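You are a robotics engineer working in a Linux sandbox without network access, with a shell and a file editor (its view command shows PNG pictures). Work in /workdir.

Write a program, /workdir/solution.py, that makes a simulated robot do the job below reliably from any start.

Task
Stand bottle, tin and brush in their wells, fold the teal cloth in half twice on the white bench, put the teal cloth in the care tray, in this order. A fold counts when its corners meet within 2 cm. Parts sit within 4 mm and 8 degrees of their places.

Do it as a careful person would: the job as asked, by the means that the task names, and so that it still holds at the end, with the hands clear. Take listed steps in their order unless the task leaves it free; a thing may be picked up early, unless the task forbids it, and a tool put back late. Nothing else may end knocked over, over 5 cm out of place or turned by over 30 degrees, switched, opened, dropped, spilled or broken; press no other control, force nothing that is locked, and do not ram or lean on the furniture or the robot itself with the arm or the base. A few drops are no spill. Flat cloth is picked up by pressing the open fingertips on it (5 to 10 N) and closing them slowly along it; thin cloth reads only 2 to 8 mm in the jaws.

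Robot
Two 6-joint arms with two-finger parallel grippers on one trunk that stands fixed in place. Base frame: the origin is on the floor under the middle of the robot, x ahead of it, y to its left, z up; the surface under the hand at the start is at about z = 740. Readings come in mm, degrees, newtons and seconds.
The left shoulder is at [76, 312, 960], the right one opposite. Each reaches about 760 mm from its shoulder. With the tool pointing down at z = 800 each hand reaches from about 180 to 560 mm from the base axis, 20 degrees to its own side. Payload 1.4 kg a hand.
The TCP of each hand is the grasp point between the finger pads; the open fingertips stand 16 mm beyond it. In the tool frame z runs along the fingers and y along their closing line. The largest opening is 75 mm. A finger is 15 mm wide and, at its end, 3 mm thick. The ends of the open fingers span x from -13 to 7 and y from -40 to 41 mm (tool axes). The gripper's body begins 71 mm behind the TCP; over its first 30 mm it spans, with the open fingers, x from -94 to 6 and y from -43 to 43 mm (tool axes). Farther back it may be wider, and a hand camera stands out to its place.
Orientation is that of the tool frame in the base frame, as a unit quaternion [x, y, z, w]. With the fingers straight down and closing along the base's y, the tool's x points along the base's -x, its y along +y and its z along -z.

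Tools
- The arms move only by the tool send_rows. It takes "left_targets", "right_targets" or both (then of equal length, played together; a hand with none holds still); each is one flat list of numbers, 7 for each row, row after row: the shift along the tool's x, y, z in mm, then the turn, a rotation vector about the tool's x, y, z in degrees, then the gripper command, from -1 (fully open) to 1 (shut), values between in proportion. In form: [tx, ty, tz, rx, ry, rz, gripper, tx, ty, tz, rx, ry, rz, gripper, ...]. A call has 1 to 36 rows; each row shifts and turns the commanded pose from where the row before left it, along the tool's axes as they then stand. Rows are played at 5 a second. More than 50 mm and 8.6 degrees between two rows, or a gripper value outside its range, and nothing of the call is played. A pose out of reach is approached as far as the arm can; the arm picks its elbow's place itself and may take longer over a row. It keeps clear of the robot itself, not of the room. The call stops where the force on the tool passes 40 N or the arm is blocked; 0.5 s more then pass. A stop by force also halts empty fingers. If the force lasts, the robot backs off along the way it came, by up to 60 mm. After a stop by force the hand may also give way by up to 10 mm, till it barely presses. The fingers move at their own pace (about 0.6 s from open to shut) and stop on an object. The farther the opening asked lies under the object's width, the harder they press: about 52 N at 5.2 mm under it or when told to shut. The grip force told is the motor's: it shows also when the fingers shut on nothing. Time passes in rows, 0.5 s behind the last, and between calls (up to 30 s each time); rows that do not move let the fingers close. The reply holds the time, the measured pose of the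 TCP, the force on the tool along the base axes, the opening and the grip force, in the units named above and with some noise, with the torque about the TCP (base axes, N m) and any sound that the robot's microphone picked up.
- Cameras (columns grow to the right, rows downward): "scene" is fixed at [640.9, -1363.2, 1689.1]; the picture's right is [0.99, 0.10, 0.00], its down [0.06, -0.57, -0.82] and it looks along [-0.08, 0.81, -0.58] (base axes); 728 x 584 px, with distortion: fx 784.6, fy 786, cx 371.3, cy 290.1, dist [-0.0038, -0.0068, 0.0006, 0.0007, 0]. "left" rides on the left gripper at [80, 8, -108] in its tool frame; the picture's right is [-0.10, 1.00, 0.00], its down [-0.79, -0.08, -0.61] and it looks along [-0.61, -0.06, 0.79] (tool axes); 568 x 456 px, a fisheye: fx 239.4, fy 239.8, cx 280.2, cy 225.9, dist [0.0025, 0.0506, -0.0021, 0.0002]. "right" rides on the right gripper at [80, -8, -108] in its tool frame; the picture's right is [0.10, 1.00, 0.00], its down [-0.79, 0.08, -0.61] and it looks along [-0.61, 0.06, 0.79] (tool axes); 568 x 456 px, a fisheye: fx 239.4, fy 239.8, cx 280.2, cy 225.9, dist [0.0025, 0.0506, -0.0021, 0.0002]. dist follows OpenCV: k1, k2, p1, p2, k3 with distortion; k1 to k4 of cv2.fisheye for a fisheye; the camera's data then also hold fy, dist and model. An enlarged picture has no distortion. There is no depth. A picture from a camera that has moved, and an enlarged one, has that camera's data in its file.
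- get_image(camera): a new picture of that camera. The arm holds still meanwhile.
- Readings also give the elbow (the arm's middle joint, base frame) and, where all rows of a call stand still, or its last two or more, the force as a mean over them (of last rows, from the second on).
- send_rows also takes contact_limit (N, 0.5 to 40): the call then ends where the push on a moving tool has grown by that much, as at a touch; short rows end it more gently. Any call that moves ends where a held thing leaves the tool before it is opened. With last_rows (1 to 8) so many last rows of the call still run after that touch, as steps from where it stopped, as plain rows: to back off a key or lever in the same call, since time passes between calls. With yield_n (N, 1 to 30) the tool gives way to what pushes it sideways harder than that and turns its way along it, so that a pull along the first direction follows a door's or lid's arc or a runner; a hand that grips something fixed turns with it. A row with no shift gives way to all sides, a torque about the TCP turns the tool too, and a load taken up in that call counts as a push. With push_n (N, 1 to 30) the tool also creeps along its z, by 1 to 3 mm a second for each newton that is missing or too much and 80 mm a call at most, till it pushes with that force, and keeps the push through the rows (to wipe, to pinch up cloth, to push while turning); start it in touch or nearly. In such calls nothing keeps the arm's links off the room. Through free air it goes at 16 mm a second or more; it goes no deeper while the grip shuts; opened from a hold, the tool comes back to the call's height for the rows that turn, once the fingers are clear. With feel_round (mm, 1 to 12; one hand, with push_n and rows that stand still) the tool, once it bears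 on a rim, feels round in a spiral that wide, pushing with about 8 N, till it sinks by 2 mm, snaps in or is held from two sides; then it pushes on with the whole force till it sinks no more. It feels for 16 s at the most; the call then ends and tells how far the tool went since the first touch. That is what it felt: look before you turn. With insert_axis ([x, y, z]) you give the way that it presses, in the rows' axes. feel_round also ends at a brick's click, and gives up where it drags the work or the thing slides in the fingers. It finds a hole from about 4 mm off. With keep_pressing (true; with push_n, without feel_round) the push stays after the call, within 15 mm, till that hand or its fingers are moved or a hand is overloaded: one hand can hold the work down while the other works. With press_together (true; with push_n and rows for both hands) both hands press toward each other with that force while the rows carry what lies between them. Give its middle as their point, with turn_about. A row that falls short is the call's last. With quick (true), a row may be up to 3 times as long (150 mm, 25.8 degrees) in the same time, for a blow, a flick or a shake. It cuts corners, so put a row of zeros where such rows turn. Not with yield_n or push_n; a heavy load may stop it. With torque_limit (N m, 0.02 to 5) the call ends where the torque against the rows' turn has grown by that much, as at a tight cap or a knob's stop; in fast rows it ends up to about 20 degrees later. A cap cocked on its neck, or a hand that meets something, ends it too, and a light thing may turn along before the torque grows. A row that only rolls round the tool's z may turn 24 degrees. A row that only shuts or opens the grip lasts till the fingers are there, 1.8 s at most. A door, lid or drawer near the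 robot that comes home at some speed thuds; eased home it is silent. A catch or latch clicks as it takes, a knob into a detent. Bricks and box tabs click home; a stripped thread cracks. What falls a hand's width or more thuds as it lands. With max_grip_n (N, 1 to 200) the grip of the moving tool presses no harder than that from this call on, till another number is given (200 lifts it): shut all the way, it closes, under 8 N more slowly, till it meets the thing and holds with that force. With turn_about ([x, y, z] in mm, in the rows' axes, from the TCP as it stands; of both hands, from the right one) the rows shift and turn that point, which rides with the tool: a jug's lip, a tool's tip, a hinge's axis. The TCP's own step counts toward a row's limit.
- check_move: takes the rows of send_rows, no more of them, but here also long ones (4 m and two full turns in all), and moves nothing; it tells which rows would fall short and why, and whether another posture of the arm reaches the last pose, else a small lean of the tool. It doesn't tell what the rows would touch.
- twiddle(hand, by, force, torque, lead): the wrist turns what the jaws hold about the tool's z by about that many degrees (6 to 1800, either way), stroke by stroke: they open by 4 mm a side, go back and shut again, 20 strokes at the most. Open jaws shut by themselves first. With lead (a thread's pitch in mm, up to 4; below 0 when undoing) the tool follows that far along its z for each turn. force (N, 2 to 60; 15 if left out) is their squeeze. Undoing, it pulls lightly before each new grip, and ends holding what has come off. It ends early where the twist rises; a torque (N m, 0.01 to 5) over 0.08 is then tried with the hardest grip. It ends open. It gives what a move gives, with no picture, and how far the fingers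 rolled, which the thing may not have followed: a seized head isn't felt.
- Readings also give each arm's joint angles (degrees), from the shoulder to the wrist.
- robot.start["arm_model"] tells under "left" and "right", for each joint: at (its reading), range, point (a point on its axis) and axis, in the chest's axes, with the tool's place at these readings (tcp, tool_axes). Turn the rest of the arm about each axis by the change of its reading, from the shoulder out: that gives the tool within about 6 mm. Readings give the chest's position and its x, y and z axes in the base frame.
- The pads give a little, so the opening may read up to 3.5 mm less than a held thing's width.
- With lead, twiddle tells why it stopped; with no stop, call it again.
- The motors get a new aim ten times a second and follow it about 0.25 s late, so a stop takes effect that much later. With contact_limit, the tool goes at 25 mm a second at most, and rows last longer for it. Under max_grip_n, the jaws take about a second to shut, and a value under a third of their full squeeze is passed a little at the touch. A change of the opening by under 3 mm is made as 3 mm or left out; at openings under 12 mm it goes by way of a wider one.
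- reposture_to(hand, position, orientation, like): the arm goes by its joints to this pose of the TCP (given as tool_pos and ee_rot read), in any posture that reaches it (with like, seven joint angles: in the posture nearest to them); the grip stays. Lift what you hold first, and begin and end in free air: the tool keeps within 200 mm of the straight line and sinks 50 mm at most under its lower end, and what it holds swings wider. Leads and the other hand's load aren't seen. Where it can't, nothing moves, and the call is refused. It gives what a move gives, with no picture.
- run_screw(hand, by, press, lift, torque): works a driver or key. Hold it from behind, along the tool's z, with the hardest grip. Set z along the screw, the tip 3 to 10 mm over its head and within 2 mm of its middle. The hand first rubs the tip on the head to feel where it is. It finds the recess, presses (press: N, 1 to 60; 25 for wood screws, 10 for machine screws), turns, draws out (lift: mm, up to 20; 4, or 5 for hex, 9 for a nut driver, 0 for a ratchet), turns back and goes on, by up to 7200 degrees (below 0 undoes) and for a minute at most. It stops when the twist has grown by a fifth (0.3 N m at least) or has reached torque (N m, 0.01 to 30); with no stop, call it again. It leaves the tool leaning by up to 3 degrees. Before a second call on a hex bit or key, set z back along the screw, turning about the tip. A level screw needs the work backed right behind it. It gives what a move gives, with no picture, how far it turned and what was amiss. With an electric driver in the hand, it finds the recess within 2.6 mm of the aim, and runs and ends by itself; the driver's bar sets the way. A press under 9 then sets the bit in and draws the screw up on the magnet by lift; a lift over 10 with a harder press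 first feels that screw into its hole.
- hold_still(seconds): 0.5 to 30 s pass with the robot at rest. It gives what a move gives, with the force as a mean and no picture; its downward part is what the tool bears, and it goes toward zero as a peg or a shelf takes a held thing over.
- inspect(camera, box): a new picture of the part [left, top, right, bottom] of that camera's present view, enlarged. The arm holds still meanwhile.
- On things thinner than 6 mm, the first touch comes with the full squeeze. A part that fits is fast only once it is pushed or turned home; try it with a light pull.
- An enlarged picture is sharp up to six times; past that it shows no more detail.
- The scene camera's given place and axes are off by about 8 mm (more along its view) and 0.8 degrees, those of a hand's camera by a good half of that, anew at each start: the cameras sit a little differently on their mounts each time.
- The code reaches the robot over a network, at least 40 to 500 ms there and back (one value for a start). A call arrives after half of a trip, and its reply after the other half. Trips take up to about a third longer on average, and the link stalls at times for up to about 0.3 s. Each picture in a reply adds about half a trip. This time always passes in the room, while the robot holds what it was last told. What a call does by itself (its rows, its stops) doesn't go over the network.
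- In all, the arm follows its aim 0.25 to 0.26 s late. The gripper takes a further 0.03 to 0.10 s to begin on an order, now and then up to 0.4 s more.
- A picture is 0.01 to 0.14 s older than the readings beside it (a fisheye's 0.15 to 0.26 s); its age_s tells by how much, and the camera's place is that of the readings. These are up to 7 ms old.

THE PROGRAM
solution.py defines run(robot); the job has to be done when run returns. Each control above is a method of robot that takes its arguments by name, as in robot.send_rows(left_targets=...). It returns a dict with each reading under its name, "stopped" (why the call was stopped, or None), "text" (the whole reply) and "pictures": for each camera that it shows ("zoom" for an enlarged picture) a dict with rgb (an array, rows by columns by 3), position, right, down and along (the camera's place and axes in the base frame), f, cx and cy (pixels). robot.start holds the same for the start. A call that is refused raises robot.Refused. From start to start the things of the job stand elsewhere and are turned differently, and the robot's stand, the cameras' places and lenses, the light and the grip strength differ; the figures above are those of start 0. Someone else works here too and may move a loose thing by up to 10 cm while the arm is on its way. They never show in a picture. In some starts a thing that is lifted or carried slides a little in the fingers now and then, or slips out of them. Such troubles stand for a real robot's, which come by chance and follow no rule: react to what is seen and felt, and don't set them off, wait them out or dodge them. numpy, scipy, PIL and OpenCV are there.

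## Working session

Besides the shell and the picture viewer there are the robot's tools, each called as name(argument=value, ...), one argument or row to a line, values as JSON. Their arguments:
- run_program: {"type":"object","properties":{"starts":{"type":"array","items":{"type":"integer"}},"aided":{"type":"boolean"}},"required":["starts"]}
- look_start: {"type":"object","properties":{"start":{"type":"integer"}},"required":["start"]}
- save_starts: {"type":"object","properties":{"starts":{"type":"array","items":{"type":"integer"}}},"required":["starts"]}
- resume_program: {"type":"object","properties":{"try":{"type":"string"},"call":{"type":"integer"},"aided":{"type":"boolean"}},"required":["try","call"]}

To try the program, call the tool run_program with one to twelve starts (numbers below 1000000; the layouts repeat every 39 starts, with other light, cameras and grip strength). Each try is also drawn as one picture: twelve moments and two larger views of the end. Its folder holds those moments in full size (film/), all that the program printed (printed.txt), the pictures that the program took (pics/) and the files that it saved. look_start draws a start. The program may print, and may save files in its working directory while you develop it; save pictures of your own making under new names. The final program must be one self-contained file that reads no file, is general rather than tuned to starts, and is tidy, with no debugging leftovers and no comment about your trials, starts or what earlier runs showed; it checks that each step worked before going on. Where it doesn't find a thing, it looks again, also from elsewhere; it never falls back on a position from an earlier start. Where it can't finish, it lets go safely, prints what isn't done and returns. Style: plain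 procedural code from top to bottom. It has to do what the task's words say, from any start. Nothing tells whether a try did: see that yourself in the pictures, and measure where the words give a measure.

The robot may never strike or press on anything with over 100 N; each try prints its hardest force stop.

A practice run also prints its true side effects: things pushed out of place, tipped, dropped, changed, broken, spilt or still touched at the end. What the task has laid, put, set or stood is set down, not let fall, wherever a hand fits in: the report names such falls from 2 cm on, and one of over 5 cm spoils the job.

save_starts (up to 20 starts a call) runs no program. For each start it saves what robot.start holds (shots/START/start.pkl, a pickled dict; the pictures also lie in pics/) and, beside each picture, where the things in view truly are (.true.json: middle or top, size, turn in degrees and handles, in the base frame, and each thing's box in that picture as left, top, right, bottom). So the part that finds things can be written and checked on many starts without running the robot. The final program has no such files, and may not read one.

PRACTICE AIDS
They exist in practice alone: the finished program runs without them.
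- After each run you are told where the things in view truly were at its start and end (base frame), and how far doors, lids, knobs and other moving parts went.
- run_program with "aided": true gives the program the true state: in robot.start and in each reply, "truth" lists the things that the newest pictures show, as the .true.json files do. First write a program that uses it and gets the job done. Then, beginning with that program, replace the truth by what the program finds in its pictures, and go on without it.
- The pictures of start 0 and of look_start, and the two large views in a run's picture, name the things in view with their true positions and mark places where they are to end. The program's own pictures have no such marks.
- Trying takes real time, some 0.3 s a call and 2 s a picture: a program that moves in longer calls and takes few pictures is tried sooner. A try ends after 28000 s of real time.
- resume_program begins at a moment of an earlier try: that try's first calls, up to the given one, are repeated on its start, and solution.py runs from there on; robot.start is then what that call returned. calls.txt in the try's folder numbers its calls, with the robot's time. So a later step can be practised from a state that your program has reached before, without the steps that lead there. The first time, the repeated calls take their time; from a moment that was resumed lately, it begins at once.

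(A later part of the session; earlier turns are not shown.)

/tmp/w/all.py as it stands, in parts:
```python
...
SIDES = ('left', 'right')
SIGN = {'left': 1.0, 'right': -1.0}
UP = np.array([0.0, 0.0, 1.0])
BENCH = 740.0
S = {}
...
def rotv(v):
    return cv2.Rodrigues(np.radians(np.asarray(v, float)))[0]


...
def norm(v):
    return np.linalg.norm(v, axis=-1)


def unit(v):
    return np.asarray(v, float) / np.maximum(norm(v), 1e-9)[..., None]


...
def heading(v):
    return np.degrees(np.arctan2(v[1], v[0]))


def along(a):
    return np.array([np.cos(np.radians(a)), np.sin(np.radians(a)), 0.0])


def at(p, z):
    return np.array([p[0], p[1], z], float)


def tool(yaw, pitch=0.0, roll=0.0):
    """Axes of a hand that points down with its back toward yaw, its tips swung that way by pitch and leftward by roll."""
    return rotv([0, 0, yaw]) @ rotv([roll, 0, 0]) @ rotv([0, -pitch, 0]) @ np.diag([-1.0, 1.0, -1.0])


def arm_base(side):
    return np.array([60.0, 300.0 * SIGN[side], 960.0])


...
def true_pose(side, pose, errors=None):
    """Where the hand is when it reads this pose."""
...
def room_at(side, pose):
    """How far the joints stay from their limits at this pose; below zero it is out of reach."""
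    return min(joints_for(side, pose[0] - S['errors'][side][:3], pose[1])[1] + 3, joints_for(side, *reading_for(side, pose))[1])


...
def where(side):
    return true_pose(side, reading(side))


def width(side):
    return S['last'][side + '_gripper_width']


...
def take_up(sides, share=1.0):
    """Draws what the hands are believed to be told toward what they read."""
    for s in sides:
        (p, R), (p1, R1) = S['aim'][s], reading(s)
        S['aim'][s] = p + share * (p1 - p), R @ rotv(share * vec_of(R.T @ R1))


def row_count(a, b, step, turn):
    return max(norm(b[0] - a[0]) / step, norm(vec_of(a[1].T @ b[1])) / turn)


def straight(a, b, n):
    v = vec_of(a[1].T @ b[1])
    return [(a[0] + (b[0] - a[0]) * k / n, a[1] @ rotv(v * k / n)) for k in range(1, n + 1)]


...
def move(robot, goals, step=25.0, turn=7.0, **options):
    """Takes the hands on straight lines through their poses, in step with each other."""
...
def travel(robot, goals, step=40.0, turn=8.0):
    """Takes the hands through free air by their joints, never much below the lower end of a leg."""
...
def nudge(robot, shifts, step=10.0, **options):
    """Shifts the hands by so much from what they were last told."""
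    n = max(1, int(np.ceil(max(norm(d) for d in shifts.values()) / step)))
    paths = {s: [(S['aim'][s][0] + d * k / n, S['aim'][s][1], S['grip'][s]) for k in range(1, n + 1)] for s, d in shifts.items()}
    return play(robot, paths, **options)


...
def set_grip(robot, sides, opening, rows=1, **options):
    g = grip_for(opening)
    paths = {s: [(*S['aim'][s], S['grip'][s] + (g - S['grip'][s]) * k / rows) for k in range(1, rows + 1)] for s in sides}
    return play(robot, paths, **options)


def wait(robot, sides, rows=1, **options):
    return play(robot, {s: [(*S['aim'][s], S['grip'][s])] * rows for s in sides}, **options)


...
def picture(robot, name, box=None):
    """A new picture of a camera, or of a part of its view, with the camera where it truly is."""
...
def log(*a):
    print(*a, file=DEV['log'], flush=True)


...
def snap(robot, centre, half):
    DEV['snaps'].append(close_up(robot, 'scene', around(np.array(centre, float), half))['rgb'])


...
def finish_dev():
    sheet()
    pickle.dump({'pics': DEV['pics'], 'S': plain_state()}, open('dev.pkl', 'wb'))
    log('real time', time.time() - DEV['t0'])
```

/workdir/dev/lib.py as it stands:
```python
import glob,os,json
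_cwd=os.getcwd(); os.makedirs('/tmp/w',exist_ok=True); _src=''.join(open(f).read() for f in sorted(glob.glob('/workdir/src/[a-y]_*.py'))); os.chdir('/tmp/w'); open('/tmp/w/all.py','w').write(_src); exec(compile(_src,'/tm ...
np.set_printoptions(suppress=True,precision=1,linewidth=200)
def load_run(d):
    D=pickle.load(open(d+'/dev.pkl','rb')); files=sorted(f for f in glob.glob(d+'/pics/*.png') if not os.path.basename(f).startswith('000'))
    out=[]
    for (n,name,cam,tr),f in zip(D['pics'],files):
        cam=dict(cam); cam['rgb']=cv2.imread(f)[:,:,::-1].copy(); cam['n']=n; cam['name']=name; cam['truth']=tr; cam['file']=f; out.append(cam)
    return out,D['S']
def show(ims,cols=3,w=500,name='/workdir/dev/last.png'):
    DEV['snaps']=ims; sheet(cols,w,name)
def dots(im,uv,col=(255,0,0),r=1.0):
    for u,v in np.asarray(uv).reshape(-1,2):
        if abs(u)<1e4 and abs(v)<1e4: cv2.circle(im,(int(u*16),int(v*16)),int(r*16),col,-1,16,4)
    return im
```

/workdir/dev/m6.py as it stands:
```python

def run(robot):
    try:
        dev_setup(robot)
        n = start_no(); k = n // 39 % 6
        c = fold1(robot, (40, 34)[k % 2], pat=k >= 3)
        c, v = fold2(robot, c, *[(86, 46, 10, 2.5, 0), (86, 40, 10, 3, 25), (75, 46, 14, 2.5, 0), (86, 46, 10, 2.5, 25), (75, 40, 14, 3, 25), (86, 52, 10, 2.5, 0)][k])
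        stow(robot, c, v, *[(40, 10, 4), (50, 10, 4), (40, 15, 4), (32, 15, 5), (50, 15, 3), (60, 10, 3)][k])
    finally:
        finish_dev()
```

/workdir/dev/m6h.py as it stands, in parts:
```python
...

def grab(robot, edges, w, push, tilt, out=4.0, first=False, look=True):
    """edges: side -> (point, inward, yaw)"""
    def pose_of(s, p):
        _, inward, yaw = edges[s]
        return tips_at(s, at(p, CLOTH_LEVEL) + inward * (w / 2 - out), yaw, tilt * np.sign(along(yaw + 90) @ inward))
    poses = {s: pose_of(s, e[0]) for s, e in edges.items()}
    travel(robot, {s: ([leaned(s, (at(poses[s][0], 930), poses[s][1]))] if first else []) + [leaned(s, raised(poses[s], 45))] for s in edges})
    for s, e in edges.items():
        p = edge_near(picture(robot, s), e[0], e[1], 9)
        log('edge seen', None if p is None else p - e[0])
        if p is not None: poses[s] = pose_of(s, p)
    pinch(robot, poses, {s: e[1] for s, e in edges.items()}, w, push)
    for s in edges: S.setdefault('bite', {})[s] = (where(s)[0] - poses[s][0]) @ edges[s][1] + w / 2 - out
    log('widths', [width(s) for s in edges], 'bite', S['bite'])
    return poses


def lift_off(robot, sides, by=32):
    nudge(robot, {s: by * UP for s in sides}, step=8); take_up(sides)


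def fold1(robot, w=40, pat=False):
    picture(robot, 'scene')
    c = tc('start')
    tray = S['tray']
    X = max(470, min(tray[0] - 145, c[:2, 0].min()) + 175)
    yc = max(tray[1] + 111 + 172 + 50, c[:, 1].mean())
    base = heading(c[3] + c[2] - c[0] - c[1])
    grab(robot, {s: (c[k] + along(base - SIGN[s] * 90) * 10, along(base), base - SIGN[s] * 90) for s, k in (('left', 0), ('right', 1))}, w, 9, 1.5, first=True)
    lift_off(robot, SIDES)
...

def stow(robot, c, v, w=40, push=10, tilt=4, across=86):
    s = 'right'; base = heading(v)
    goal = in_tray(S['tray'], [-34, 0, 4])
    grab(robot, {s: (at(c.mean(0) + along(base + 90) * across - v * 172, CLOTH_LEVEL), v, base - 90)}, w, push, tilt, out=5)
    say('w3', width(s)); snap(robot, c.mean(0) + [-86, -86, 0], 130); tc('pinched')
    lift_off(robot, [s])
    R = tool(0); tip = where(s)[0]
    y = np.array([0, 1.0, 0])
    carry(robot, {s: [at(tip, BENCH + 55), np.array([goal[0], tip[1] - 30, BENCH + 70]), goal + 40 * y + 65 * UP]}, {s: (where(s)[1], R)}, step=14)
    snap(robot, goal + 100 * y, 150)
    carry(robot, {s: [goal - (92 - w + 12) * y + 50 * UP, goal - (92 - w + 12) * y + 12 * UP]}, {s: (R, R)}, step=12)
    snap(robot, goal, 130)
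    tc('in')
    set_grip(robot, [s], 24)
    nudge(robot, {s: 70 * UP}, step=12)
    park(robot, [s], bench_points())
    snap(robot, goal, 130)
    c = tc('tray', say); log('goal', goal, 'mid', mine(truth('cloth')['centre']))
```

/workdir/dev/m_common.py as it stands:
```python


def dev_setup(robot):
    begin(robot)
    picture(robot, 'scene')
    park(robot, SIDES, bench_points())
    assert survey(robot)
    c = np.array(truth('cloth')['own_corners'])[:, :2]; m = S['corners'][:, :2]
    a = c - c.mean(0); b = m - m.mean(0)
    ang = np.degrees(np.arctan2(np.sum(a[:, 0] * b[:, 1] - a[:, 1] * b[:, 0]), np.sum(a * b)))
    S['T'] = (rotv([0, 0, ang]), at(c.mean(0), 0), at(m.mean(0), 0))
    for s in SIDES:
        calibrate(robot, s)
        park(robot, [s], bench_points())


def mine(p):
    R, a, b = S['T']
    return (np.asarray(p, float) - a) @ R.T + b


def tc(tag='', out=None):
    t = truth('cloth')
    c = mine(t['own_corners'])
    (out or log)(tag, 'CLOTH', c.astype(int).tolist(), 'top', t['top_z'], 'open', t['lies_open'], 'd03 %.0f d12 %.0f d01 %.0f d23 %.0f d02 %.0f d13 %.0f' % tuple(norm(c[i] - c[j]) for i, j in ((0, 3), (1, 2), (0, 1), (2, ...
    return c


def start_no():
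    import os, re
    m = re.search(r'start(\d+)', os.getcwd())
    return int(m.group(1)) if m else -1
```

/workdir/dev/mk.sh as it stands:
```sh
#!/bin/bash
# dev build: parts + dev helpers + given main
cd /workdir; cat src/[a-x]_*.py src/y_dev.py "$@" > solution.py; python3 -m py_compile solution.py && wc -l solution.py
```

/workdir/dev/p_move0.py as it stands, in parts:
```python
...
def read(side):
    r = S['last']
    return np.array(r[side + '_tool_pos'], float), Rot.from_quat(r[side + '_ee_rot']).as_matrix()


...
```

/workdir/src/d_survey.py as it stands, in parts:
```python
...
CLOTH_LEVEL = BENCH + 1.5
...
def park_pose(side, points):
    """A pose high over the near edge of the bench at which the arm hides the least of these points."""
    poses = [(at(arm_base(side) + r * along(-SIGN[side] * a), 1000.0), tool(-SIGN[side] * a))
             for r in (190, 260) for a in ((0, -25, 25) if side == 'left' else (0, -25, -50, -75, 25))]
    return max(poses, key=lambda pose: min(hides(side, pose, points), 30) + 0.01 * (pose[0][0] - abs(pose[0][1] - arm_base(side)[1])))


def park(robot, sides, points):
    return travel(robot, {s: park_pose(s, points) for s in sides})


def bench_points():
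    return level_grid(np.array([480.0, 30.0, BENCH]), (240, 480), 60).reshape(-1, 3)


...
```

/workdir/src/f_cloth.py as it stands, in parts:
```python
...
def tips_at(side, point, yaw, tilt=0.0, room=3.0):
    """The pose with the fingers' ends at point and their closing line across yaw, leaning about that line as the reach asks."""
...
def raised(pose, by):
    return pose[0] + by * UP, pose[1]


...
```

run_program(
  starts=[0,39,78,117,156,195],
  aided=true,
)

```text
start 0: the program ran to its end; ended at 148 s after 100 calls; force stops 0; side effects: none; picture: runs/014_start0/film.png
truly, at the start (base frame, mm): polish bottle middle [370.0, 341.0, 797.0], turned 27.0 degrees; wax tin middle [521.0, 271.0, 756.0], turned -97.0 degrees; upholstery brush middle [617.0, 298.0, 758.0], turned 25.0 degrees; teal cloth middle [520.0, -2.0, 741.0], its own corners [[345.0, 176.0, 741.0], [345.0, -167.0, 741.0], [687.0, -173.0, 741.0], [686.0, 170.0, 741.0]], 100% lying open; white bench top [645.0, -15.0, 740.0], turned -90.0 degrees; care tray top [461.0, -325.0, 744.0], turned -90.0 degrees; care tray middle [495.0, -325.0, 752.0], turned -90.0 degrees
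truly, at the end (base frame, mm): polish bottle middle [370.0, 341.0, 797.0], turned 27.0 degrees; wax tin middle [521.0, 271.0, 756.0], turned -97.0 degrees; upholstery brush middle [617.0, 298.0, 758.0], turned 25.0 degrees; teal cloth middle [457.0, -325.0, 749.0], its own corners [[531.0, -231.0, 746.0], [529.0, -235.0, 748.0], [532.0, -253.0, 750.0], [522.0, -230.0, 745.0]], 26% lying open; white bench top [645.0, -15.0, 740.0], turned -90.0 degrees; care tray top [461.0, -325.0, 744.0], turned -90.0 degrees; care tray middle [495.0, -325.0, 752.0], turned -90.0 degrees
w1 [2.0, 2.0]
fold1 CLOTH [[519, 160, 752], [511, -173, 755], [516, -179, 741], [511, 164, 741]] top 760.0 open 0.53 d03 14 d12 16 d01 334 d23 344 d02 340 d13 338
w2 6.5
fold2 CLOTH [[521, 128, 742], [520, 125, 744], [520, 116, 747], [510, 131, 741]] top 773.0 open 0.26 d03 11 d12 9 d01 4 d23 19 d02 13 d13 12
w3 9.9
tray CLOTH [[528, -244, 746], [526, -248, 748], [529, -266, 750], [519, -243, 745]] top 778.0 open 0.26 d03 9 d12 18 d01 5 d23 26 d02 22 d13 9

start 39: the program ran to its end; ended at 206 s after 135 calls; force stops 0; side effects: none; picture: runs/014_start39/film.png
truly, at the start (base frame, mm): polish bottle middle [370.0, 341.0, 797.0], turned 27.0 degrees; wax tin middle [521.0, 271.0, 756.0], turned -97.0 degrees; upholstery brush middle [617.0, 298.0, 758.0], turned 25.0 degrees; teal cloth middle [520.0, -2.0, 741.0], its own corners [[345.0, 176.0, 741.0], [345.0, -167.0, 741.0], [687.0, -173.0, 741.0], [686.0, 170.0, 741.0]], 100% lying open; white bench top [645.0, -15.0, 740.0], turned -90.0 degrees; care tray top [461.0, -325.0, 744.0], turned -90.0 degrees; care tray middle [495.0, -325.0, 752.0], turned -90.0 degrees
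truly, at the end (base frame, mm): polish bottle middle [370.0, 341.0, 797.0], turned 27.0 degrees; wax tin middle [521.0, 271.0, 756.0], turned -97.0 degrees; upholstery brush middle [617.0, 298.0, 758.0], turned 25.0 degrees; teal cloth middle [469.0, -259.0, 751.0], its own corners [[548.0, -95.0, 747.0], [541.0, -415.0, 745.0], [538.0, -419.0, 745.0], [537.0, -87.0, 741.0]], 48% lying open; white bench top [645.0, -15.0, 740.0], turned -90.0 degrees; care tray top [461.0, -325.0, 744.0], turned -90.0 degrees; care tray middle [495.0, -325.0, 752.0], turned -90.0 degrees
w1 [2.8, 1.6]
fold1 CLOTH [[512, 182, 751], [512, -153, 743], [519, -157, 741], [505, 185, 741]] top 760.0 open 0.51 d03 13 d12 7 d01 336 d23 343 d02 340 d13 339
w2 2.8
w2 3.2
w2 3.2
fold2 CLOTH [[511, 179, 751], [510, -155, 742], [508, -156, 741], [503, 182, 741]] top 763.0 open 0.5 d03 13 d12 2 d01 335 d23 339 d02 336 d13 338
w3 3.2
tray CLOTH [[532, -100, 747], [528, -420, 745], [525, -424, 745], [521, -92, 741]] top 774.0 open 0.48 d03 15 d12 5 d01 320 d23 332 d02 324 d13 328

start 78: the program ran to its end; ended at 150 s after 103 calls; force stops 0; side effects: none; picture: runs/014_start78/film.png
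truly, at the start (base frame, mm): polish bottle middle [370.0, 341.0, 797.0], turned 27.0 degrees; wax tin middle [521.0, 271.0, 756.0], turned -97.0 degrees; upholstery brush middle [617.0, 298.0, 758.0], turned 25.0 degrees; teal cloth middle [520.0, -2.0, 741.0], its own corners [[345.0, 176.0, 741.0], [345.0, -167.0, 741.0], [687.0, -173.0, 741.0], [686.0, 170.0, 741.0]], 100% lying open; white bench top [645.0, -15.0, 740.0], turned -90.0 degrees; care tray top [461.0, -325.0, 744.0], turned -90.0 degrees; care tray middle [495.0, -325.0, 752.0], turned -90.0 degrees
truly, at the end (base frame, mm): polish bottle middle [370.0, 341.0, 797.0], turned 27.0 degrees; wax tin middle [521.0, 271.0, 756.0], turned -97.0 degrees; upholstery brush middle [617.0, 298.0, 758.0], turned 25.0 degrees; teal cloth middle [451.0, -328.0, 750.0], its own corners [[520.0, -230.0, 747.0], [509.0, -232.0, 748.0], [518.0, -247.0, 755.0], [508.0, -229.0, 745.0]], 26% lying open; white bench top [645.0, -15.0, 740.0], turned -90.0 degrees; care tray top [461.0, -325.0, 744.0], turned -90.0 degrees; care tray middle [495.0, -325.0, 752.0], turned -90.0 degrees
w1 [2.4, 2.8]
fold1 CLOTH [[525, 161, 753], [522, -174, 756], [529, -178, 741], [517, 164, 741]] top 759.0 open 0.54 d03 15 d12 17 d01 336 d23 343 d02 340 d13 339
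w2 6.4
fold2 CLOTH [[530, 151, 745], [512, 152, 743], [520, 139, 762], [518, 154, 741]] top 785.0 open 0.27 d03 13 d12 24 d01 18 d23 26 d02 23 d13 7
w3 8.4
tray CLOTH [[529, -239, 747], [518, -241, 748], [527, -256, 755], [517, -238, 745]] top 787.0 open 0.26 d03 12 d12 19 d01 11 d23 23 d02 19 d13 4

start 117: the program ran to its end; ended at 163 s after 105 calls; force stops 0; side effects: none; picture: runs/014_start117/film.png
truly, at the start (base frame, mm): polish bottle middle [370.0, 341.0, 797.0], turned 27.0 degrees; wax tin middle [521.0, 272.0, 756.0], turned -97.0 degrees; upholstery brush middle [617.0, 298.0, 758.0], turned 25.0 degrees; teal cloth middle [520.0, -2.0, 741.0], its own corners [[344.0, 177.0, 741.0], [345.0, -167.0, 741.0], [687.0, -173.0, 741.0], [686.0, 170.0, 741.0]], 100% lying open; white bench top [645.0, -15.0, 740.0], turned -90.0 degrees; care tray top [461.0, -325.0, 744.0], turned -90.0 degrees; care tray middle [495.0, -325.0, 752.0], turned -90.0 degrees
truly, at the end (base frame, mm): polish bottle middle [370.0, 341.0, 797.0], turned 27.0 degrees; wax tin middle [521.0, 272.0, 756.0], turned -97.0 degrees; upholstery brush middle [617.0, 298.0, 758.0], turned 25.0 degrees; teal cloth middle [462.0, -330.0, 749.0], its own corners [[540.0, -249.0, 746.0], [528.0, -242.0, 751.0], [541.0, -246.0, 750.0], [537.0, -243.0, 745.0]], 26% lying open; white bench top [645.0, -15.0, 740.0], turned -90.0 degrees; care tray top [461.0, -325.0, 744.0], turned -90.0 degrees; care tray middle [495.0, -325.0, 752.0], turned -90.0 degrees
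w1 [2.6, 1.8]
fold1 CLOTH [[517, 158, 743], [517, -170, 743], [532, -174, 741], [515, 168, 741]] top 759.0 open 0.53 d03 10 d12 16 d01 329 d23 343 d02 333 d13 339
w2 8.0
fold2 CLOTH [[518, 124, 742], [505, 138, 751], [516, 129, 752], [515, 133, 741]] top 786.0 open 0.27 d03 10 d12 14 d01 21 d23 12 d02 11 d13 15
w3 6.2
tray CLOTH [[533, -271, 746], [521, -264, 751], [534, -268, 750], [530, -265, 745]] top 779.0 open 0.26 d03 7 d12 14 d01 15 d23 7 d02 5 d13 11

start 156: the program ran to its end; ended at 165 s after 108 calls; force stops 0; side effects: none; picture: runs/014_start156/film.png
truly, at the start (base frame, mm): polish bottle middle [370.0, 341.0, 797.0], turned 27.0 degrees; wax tin middle [521.0, 272.0, 756.0], turned -97.0 degrees; upholstery brush middle [617.0, 298.0, 758.0], turned 25.0 degrees; teal cloth middle [520.0, -2.0, 741.0], its own corners [[344.0, 177.0, 741.0], [345.0, -167.0, 741.0], [687.0, -173.0, 741.0], [686.0, 170.0, 741.0]], 100% lying open; white bench top [645.0, -15.0, 740.0], turned -90.0 degrees; care tray top [461.0, -325.0, 744.0], turned -90.0 degrees; care tray middle [495.0, -325.0, 752.0], turned -90.0 degrees
truly, at the end (base frame, mm): polish bottle middle [370.0, 341.0, 797.0], turned 27.0 degrees; wax tin middle [521.0, 272.0, 756.0], turned -97.0 degrees; upholstery brush middle [617.0, 298.0, 758.0], turned 25.0 degrees; teal cloth middle [457.0, -315.0, 750.0], its own corners [[515.0, -219.0, 755.0], [490.0, -218.0, 760.0], [522.0, -230.0, 753.0], [521.0, -218.0, 758.0]], 28% lying open; white bench top [645.0, -15.0, 740.0], turned -90.0 degrees; care tray top [461.0, -325.0, 744.0], turned -90.0 degrees; care tray middle [495.0, -325.0, 752.0], turned -90.0 degrees
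w1 [3.0, 1.2]
fold1 CLOTH [[502, 179, 753], [512, -154, 743], [534, -157, 741], [515, 185, 741]] top 759.0 open 0.54 d03 18 d12 22 d01 334 d23 343 d02 340 d13 339
w2 3.8
fold2 CLOTH [[505, 150, 748], [475, 161, 749], [501, 141, 750], [515, 155, 741]] top 782.0 open 0.28 d03 13 d12 33 d01 32 d23 21 d02 10 d13 41
w3 6.5
tray CLOTH [[513, -230, 755], [488, -229, 760], [520, -240, 753], [519, -228, 758]] top 786.0 open 0.28 d03 7 d12 35 d01 26 d23 13 d02 13 d13 31

start 195: the program ran to its end; ended at 178 s after 102 calls; force stops 0; side effects: none; picture: runs/014_start195/film.png
truly, at the start (base frame, mm): polish bottle middle [370.0, 341.0, 797.0], turned 27.0 degrees; wax tin middle [521.0, 271.0, 756.0], turned -97.0 degrees; upholstery brush middle [617.0, 298.0, 758.0], turned 25.0 degrees; teal cloth middle [520.0, -2.0, 741.0], its own corners [[345.0, 176.0, 741.0], [345.0, -167.0, 741.0], [687.0, -173.0, 741.0], [686.0, 170.0, 741.0]], 100% lying open; white bench top [645.0, -15.0, 740.0], turned -90.0 degrees; care tray top [461.0, -325.0, 744.0], turned -90.0 degrees; care tray middle [495.0, -325.0, 752.0], turned -90.0 degrees
truly, at the end (base frame, mm): polish bottle middle [370.0, 341.0, 797.0], turned 27.0 degrees; wax tin middle [521.0, 271.0, 756.0], turned -97.0 degrees; upholstery brush middle [617.0, 298.0, 758.0], turned 25.0 degrees; teal cloth middle [458.0, -322.0, 753.0], its own corners [[529.0, -230.0, 750.0], [516.0, -232.0, 759.0], [522.0, -238.0, 757.0], [523.0, -228.0, 745.0]], 23% lying open; white bench top [645.0, -15.0, 740.0], turned -90.0 degrees; care tray top [461.0, -325.0, 744.0], turned -90.0 degrees; care tray middle [495.0, -325.0, 752.0], turned -90.0 degrees
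w1 [2.6, 2.0]
fold1 CLOTH [[522, 186, 747], [516, -144, 743], [528, -150, 741], [513, 192, 741]] top 760.0 open 0.52 d03 12 d12 14 d01 331 d23 343 d02 337 d13 337
w2 6.7
fold2 CLOTH [[519, 136, 747], [507, 134, 755], [512, 126, 758], [511, 141, 741]] top 780.0 open 0.26 d03 11 d12 10 d01 15 d23 23 d02 16 d13 16
w3 4.0
tray CLOTH [[523, -229, 750], [510, -231, 759], [516, -237, 757], [517, -227, 745]] top 791.0 open 0.23 d03 8 d12 9 d01 16 d23 16 d02 13 d13 16
```

```bash
cd /workdir; python3 - <<'EOF'
exec(open('/workdir/dev/lib.py').read())
ims=[]
for s in (0,78,117,156,195):
    cams,_=load_run(f'runs/014_start{s}')
    z=[c for c in cams if 'model' not in c and 'side' not in c]
    ims+=[c['rgb'] for c in z[-6:]]
show(ims,6,300)
EOF
for s in 0 39 117; do grep -E "^widths|^rel|pressed|TEXT|^pinched" runs/014_start$s/log.txt | sed 's/array//g;s/np.float64//g' | cut -c1-160; done
```

```text
pressed [(([ 0.4, -0.5, -3.2]), ([-0.2,  0. , -0.1])), (([ 2.3, -0.1, -2. ]), ([0.2, 0.1, 0.1]))]
widths [2.0, 2.0] bite {'left': (36.35368418052984), 'right': (36.57932724600123)}
rel [42.   6.5 -2.3] [35.  -4.1  2.9]
pressed [(([-0.7,  1.1, -2.2]), ([ 0.,  0., -0.]))]
widths [6.5] bite {'left': (36.35368418052984), 'right': (37.305899121641104)}
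     TEXT ["right hand out of reach, approached as far as the arm can: row 5 (row 5: the arm can't take that pose from this posture; short by 6.0 mm and 0.0 deg
rel2 [88.7 37.1 -7.6] [88.7 28.1 -4.6]
pressed [(([ 0.8,  1.7, -0.5]), ([-0.2,  0.1,  0. ]))]
widths [9.9] bite {'left': (36.35368418052984), 'right': (35.18048301038411)}
pinched CLOTH [[520, 135, 742], [519, 132, 744], [519, 122, 747], [508, 137, 741]] top 773.0 open 0.24 d03 12 d12 10 d01 4 d23 20 d02 14 d13 12
pressed [(([ 2.2, -1.7, -2.1]), ([-0.5, -0.2,  0. ])), (([ 0.1, -0. , -1.4]), ([-0.1,  0.3,  0.1]))]
widths [2.8, 2.8] bite {'left': (31.933804273965308), 'right': (31.92577273379834)}
rel [40.9  7.3 -0.6] [ 25.5  -8.  -10.3]
pressed [(([-0.2,  1.3, -0.8]), ([-0.1,  0.4,  0. ]))]
widths [2.8] bite {'left': (31.933804273965308), 'right': (33.98901564689698)}
pressed [(([-1.2,  0.8, -0.4]), ([0.1, 0.4, 0. ]))]
widths [3.2] bite {'left': (31.933804273965308), 'right': (37.90172387352956)}
pressed [(([-1.7,  0.3,  0.2]), ([0.1, 0.2, 0.1]))]
widths [3.2] bite {'left': (31.933804273965308), 'right': (42.70137415100367)}
     TEXT ["right hand out of reach, approached as far as the arm can: row 4 (row 4: the arm can't take that pose from this posture; short by 6.0 mm and 0.0 deg
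rel2 [  85.8 -289.2  -17.5] [  83.8 -290.2  -18.5]
pressed [(([ 1. ,  1.5, -0.2]), ([-0.1, -0.2, -0.1]))]
widths [3.2] bite {'left': (31.933804273965308), 'right': (43.51806898275477)}
pinched CLOTH [[511, 179, 751], [493, -141, 742], [488, -145, 741], [503, 182, 741]] top 791.0 open 0.46 d03 13 d12 6 d01 322 d23 328 d02 326 d13 324
pressed [(([ 1.9,  0.5, -2.4]), ([-0.1,  0. , -0.1])), (([ 0.5,  1.2, -1. ]), ([-0. ,  0.1, -0. ]))]
widths [2.6, 1.8] bite {'left': (31.53561767039362), 'right': (31.44609427941471)}
rel [38.4  2.1 -4.7] [18.7 -3.9 -9.3]
pressed [(([-1. ,  0.2, -1. ]), ([-0. ,  0.3,  0.3]))]
widths [8.0] bite {'left': (31.53561767039362), 'right': (37.47513192719296)}
     TEXT ["right hand out of reach, approached as far as the arm can: row 4 (row 4: the arm can't take that pose from this posture; short by 6.0 mm and 0.0 deg
rel2 [70.7 50.3 -2.9] [81.7 41.4 -1.9]
pressed [(([ 0.8,  3.3, -0.2]), ([-0., -0., -0.]))]
widths [6.2] bite {'left': (31.53561767039362), 'right': (32.47635558505283)}
pinched CLOTH [[520, 136, 742], [507, 151, 748], [520, 144, 751], [517, 144, 741]] top 779.0 open 0.25 d03 9 d12 15 d01 21 d23 10 d02 12 d13 14
```

View /workdir/dev/last.png

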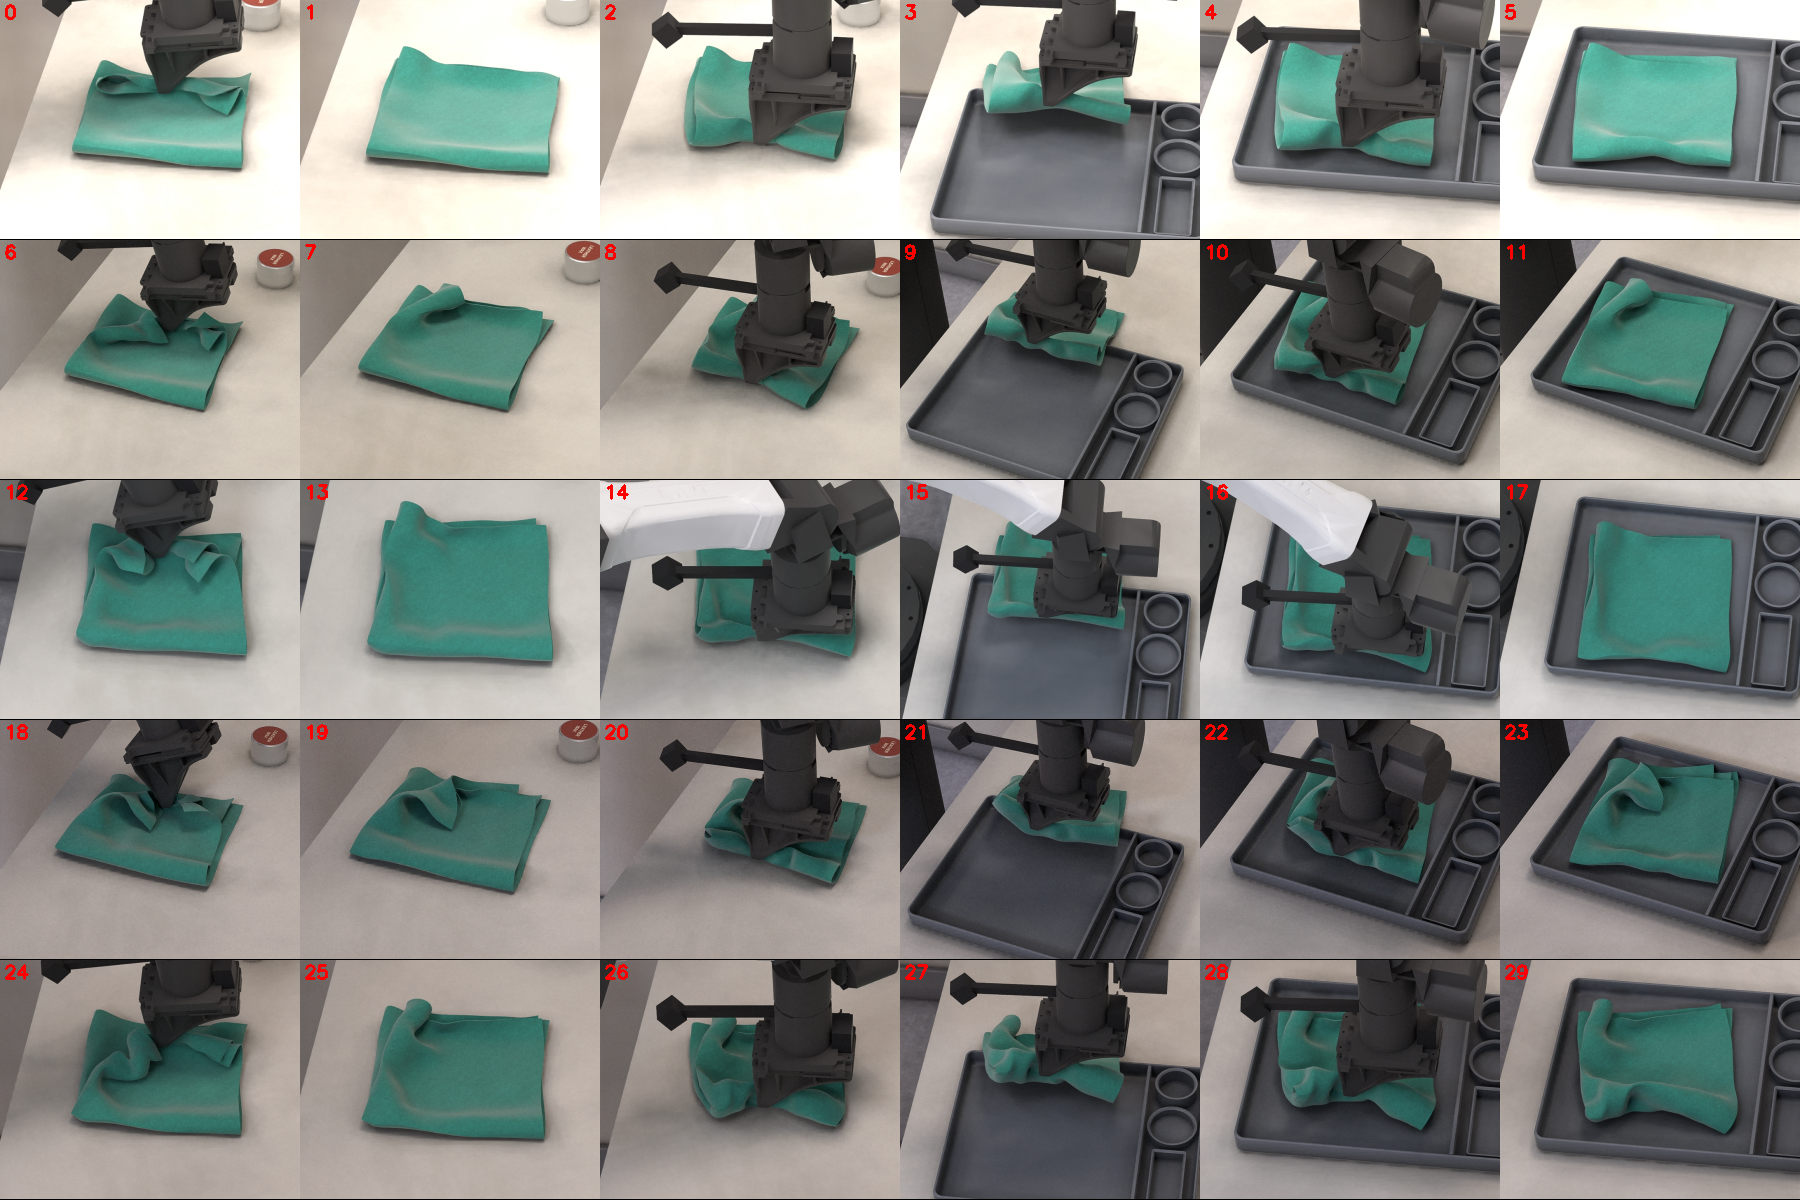

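```bash
cd /workdir; cat >> src/f_cloth.py <<'EOF'


def fingertips(side):
    p, R = where(side)
    return p + 16 * R[:, 2], R


def carry(robot, tracks, step=16.0):
    """Takes the fingertips through their poses, the hands leaning no more than their reach asks."""
    rows = {s: [] for s in tracks}
    here = {s: true_pose(s, S['aim'][s]) for s in tracks}
    here = {s: (p + 16 * R[:, 2], R) for s, (p, R) in here.items()}
    for there in zip(*tracks.values()):
        there = dict(zip(tracks, there))
        n = max(1, int(np.ceil(max(row_count(here[s], there[s], step, 4.0) for s in tracks))))
        for s in tracks:
            rows[s] += straight(here[s], there[s], n)
        here = there
    goals = {}
    for s, poses in rows.items():
        def leaning(p, R, lean):
            R = rotv(-along(heading(p - arm_base(s)) + 90) * lean) @ R
            return p - 16 * R[:, 2], R
        need = np.array([next((a for a in range(0, 52, 2) if room_at(s, leaning(p, R, a)) >= 3), 0) for p, R in poses])
        k = np.arange(len(need))
        need = np.max(need[None] - 2.5 * np.abs(k[:, None] - k[None]), axis=1)
        goals[s] = [leaning(p, R, a) for (p, R), a in zip(poses, need)]
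    return move(robot, goals, step=45.0, turn=8.0)
EOF
python3 - <<'EOF'
s=open('/workdir/dev/m6h.py').read()
head=s[s.index('def grab'):s.index('def fold1')]
stow=s[s.index('def stow'):]
open('/workdir/dev/m7h.py','w').write('\n\n'+head+'''
def fold1(robot, w=40, pat=True):
    picture(robot, 'scene')
    c = tc('start')
    tray = S['tray']
    X = max(470, min(tray[0] - 145, c[:2, 0].min()) + 175)
    yc = max(tray[1] + 111 + 172 + 50, c[:, 1].mean())
    base = heading(c[3] + c[2] - c[0] - c[1])
    grab(robot, {s: (c[k] + along(base - SIGN[s] * 90) * 10, along(base), base - SIGN[s] * 90) for s, k in (('left', 0), ('right', 1))}, w, 9, 1.5, first=True)
    lift_off(robot, SIDES)
    log('w1', [width(s) for s in SIDES])
    tips = {s: fingertips(s)[0] for s in SIDES}
    half = norm(tips['left'] - tips['right']) / 2 - 1
    up = {s: tool(-SIGN[s] * 90) for s in SIDES}
    x0 = (tips['left'][0] + tips['right'][0]) / 2
    carry(robot, {s: [(np.array([(x0 + X - 250) / 2, yc + SIGN[s] * half, BENCH + 80]), up[s]), (np.array([X - 250, yc + SIGN[s] * half, BENCH + 120]), up[s])] for s in SIDES})
    picture(robot, 'scene')
    c = tc('dragged'); log('X', X, 'yc', yc)
    u = np.cross(unit(c[3] - c[2]), UP); u[2] = 0; base = heading(u)
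    mid = (c[2] + c[3]) / 2
    b = w - 3
    carry(robot, {s: [(at(mid + u * (a - b) + along(base + 90) * SIGN[s] * half, BENCH + h), tool(base - SIGN[s] * 90)) for a, h in ((-155, 136), (-85, 104), (-29, 52), (-4, 16), (0, 7))] for s in SIDES})
    at_release = {s: fingertips(s)[0] for s in SIDES}
    set_grip(robot, SIDES, 24)
    carry(robot, {s: [(at(at_release[s] + u * (b + 5), BENCH + 9), fingertips(s)[1])] for s in SIDES}, 6)
    if pat:
        wait(robot, SIDES, 5, push_n=2)
    nudge(robot, {s: 70 * UP for s in SIDES}, step=12); take_up(SIDES)
    travel(robot, {'left': park_pose('left', bench_points())})
    picture(robot, 'right')
    c = tc('fold1'); log('rel', c[0] - at_release['left'], c[1] - at_release['right'])
    return c


def fold2(robot, c, across=86, w=46, sweep='straight', path='high', crease=False, hend=11):
    s = 'right'; tray = S['tray']
    v = unit(at(c[3] - c[2], 0)); base = heading(v); n = along(base + 90)
    if crease:
        pose = tips_at(s, at(c[2] + n * 168 + v * 24, BENCH + 3), base - 90)
        travel(robot, {s: raised(pose, 45)}); set_grip(robot, [s], 30)
        move(robot, {s: raised(pose, 6)}); wait(robot, [s], 8, push_n=8); lift_off(robot, [s], 50)
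    p = at(c[2] + n * across, CLOTH_LEVEL)
    grab(robot, {s: (p, v, base - 90)}, w, 10, 2.5)
    lift_off(robot, [s])
    log('w2', width(s))
    Y = max(tray[1] + 111 + 215, min(150, c[3][1]))
    tip = fingertips(s)[0]
    R = tool(base - 90)
    if path == 'high':
        carry(robot, {s: [(np.array([tip[0], (tip[1] + Y - 250) / 2, BENCH + 80]), R), (np.array([tip[0], Y - 250, BENCH + 120]), R)]})
        pts = ((-155, 136), (-85, 104), (-29, 52), (-4, hend + 8), (0, hend))
    else:
        carry(robot, {s: [(np.array([tip[0], Y - 290, BENCH + 45]), R), (np.array([tip[0], Y - 260, BENCH + 70]), R)]})
        pts = ((-155, 80), (-85, 65), (-29, 40), (-4, hend + 8), (0, hend))
    picture(robot, s)
    c = tc('dragged2')
    mid = (c[0] + c[3]) / 2 + n * (across - 0)
    b = w - 10
    carry(robot, {s: [(at(mid + v * (a - b), BENCH + h), R) for a, h in pts]})
    snap(robot, mid - v * 86, 130)
    tc('down2'); rel, R = fingertips(s)
    set_grip(robot, [s], 24)
    z = BENCH + 12
    if sweep == 'diag':
        carry(robot, {s: [(at(rel + v * 20, z), R), (at(rel + v * (b + 10) + n * 75, z), R)]}, 6)
    else:
        carry(robot, {s: [(at(rel + v * (b + 8), z), R)]}, 6)
    if sweep == 'twice':
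        a = rel - v * 50 + n * 5
        carry(robot, {s: [(at(rel + v * (b + 8), z + 45), R), (at(a, z + 45), R), (at(a, z - 1), R), (at(rel + v * (b + 10) + n * 80, z - 1), R)]}, 8)
    carry(robot, {s: [(at(fingertips(s)[0], z + 50), R)]})
    if sweep != 'none':
        a = at(mid - n * (across - 14) - v * 22, BENCH + 12)
        carry(robot, {s: [(raised((a, R), 45)), (a, R)]}); wait(robot, [s], 5, push_n=2); lift_off(robot, [s], 70)
    park(robot, [s], bench_points())
    snap(robot, mid - v * 86, 120)
    c = tc('fold2'); log('rel2', c[1] - rel, c[2] - rel)
    return c, v
''')
open('/workdir/dev/m7.py','w').write('''

def run(robot):
    try:
        dev_setup(robot)
        n = start_no(); k = n // 39 % 10
        c = fold1(robot, 40)
        par = [dict(), dict(across=96, w=42), dict(across=88, w=42, sweep='diag'), dict(across=88, w=42, sweep='twice'), dict(crease=True),
               dict(across=92, w=36, sweep='diag'), dict(path='low'), dict(across=92, w=40, path='low', sweep='diag'), dict(across=90, w=42, hend=30), dict(across=100, w=36, crease=True)][k]
        log('PAR', par)
        c, v = fold2(robot, c, **par)
    finally:
        finish_dev()
''')
EOF
dev/mk.sh dev/m_common.py dev/m7h.py dev/m7.py
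```

```text
1116 solution.py
```

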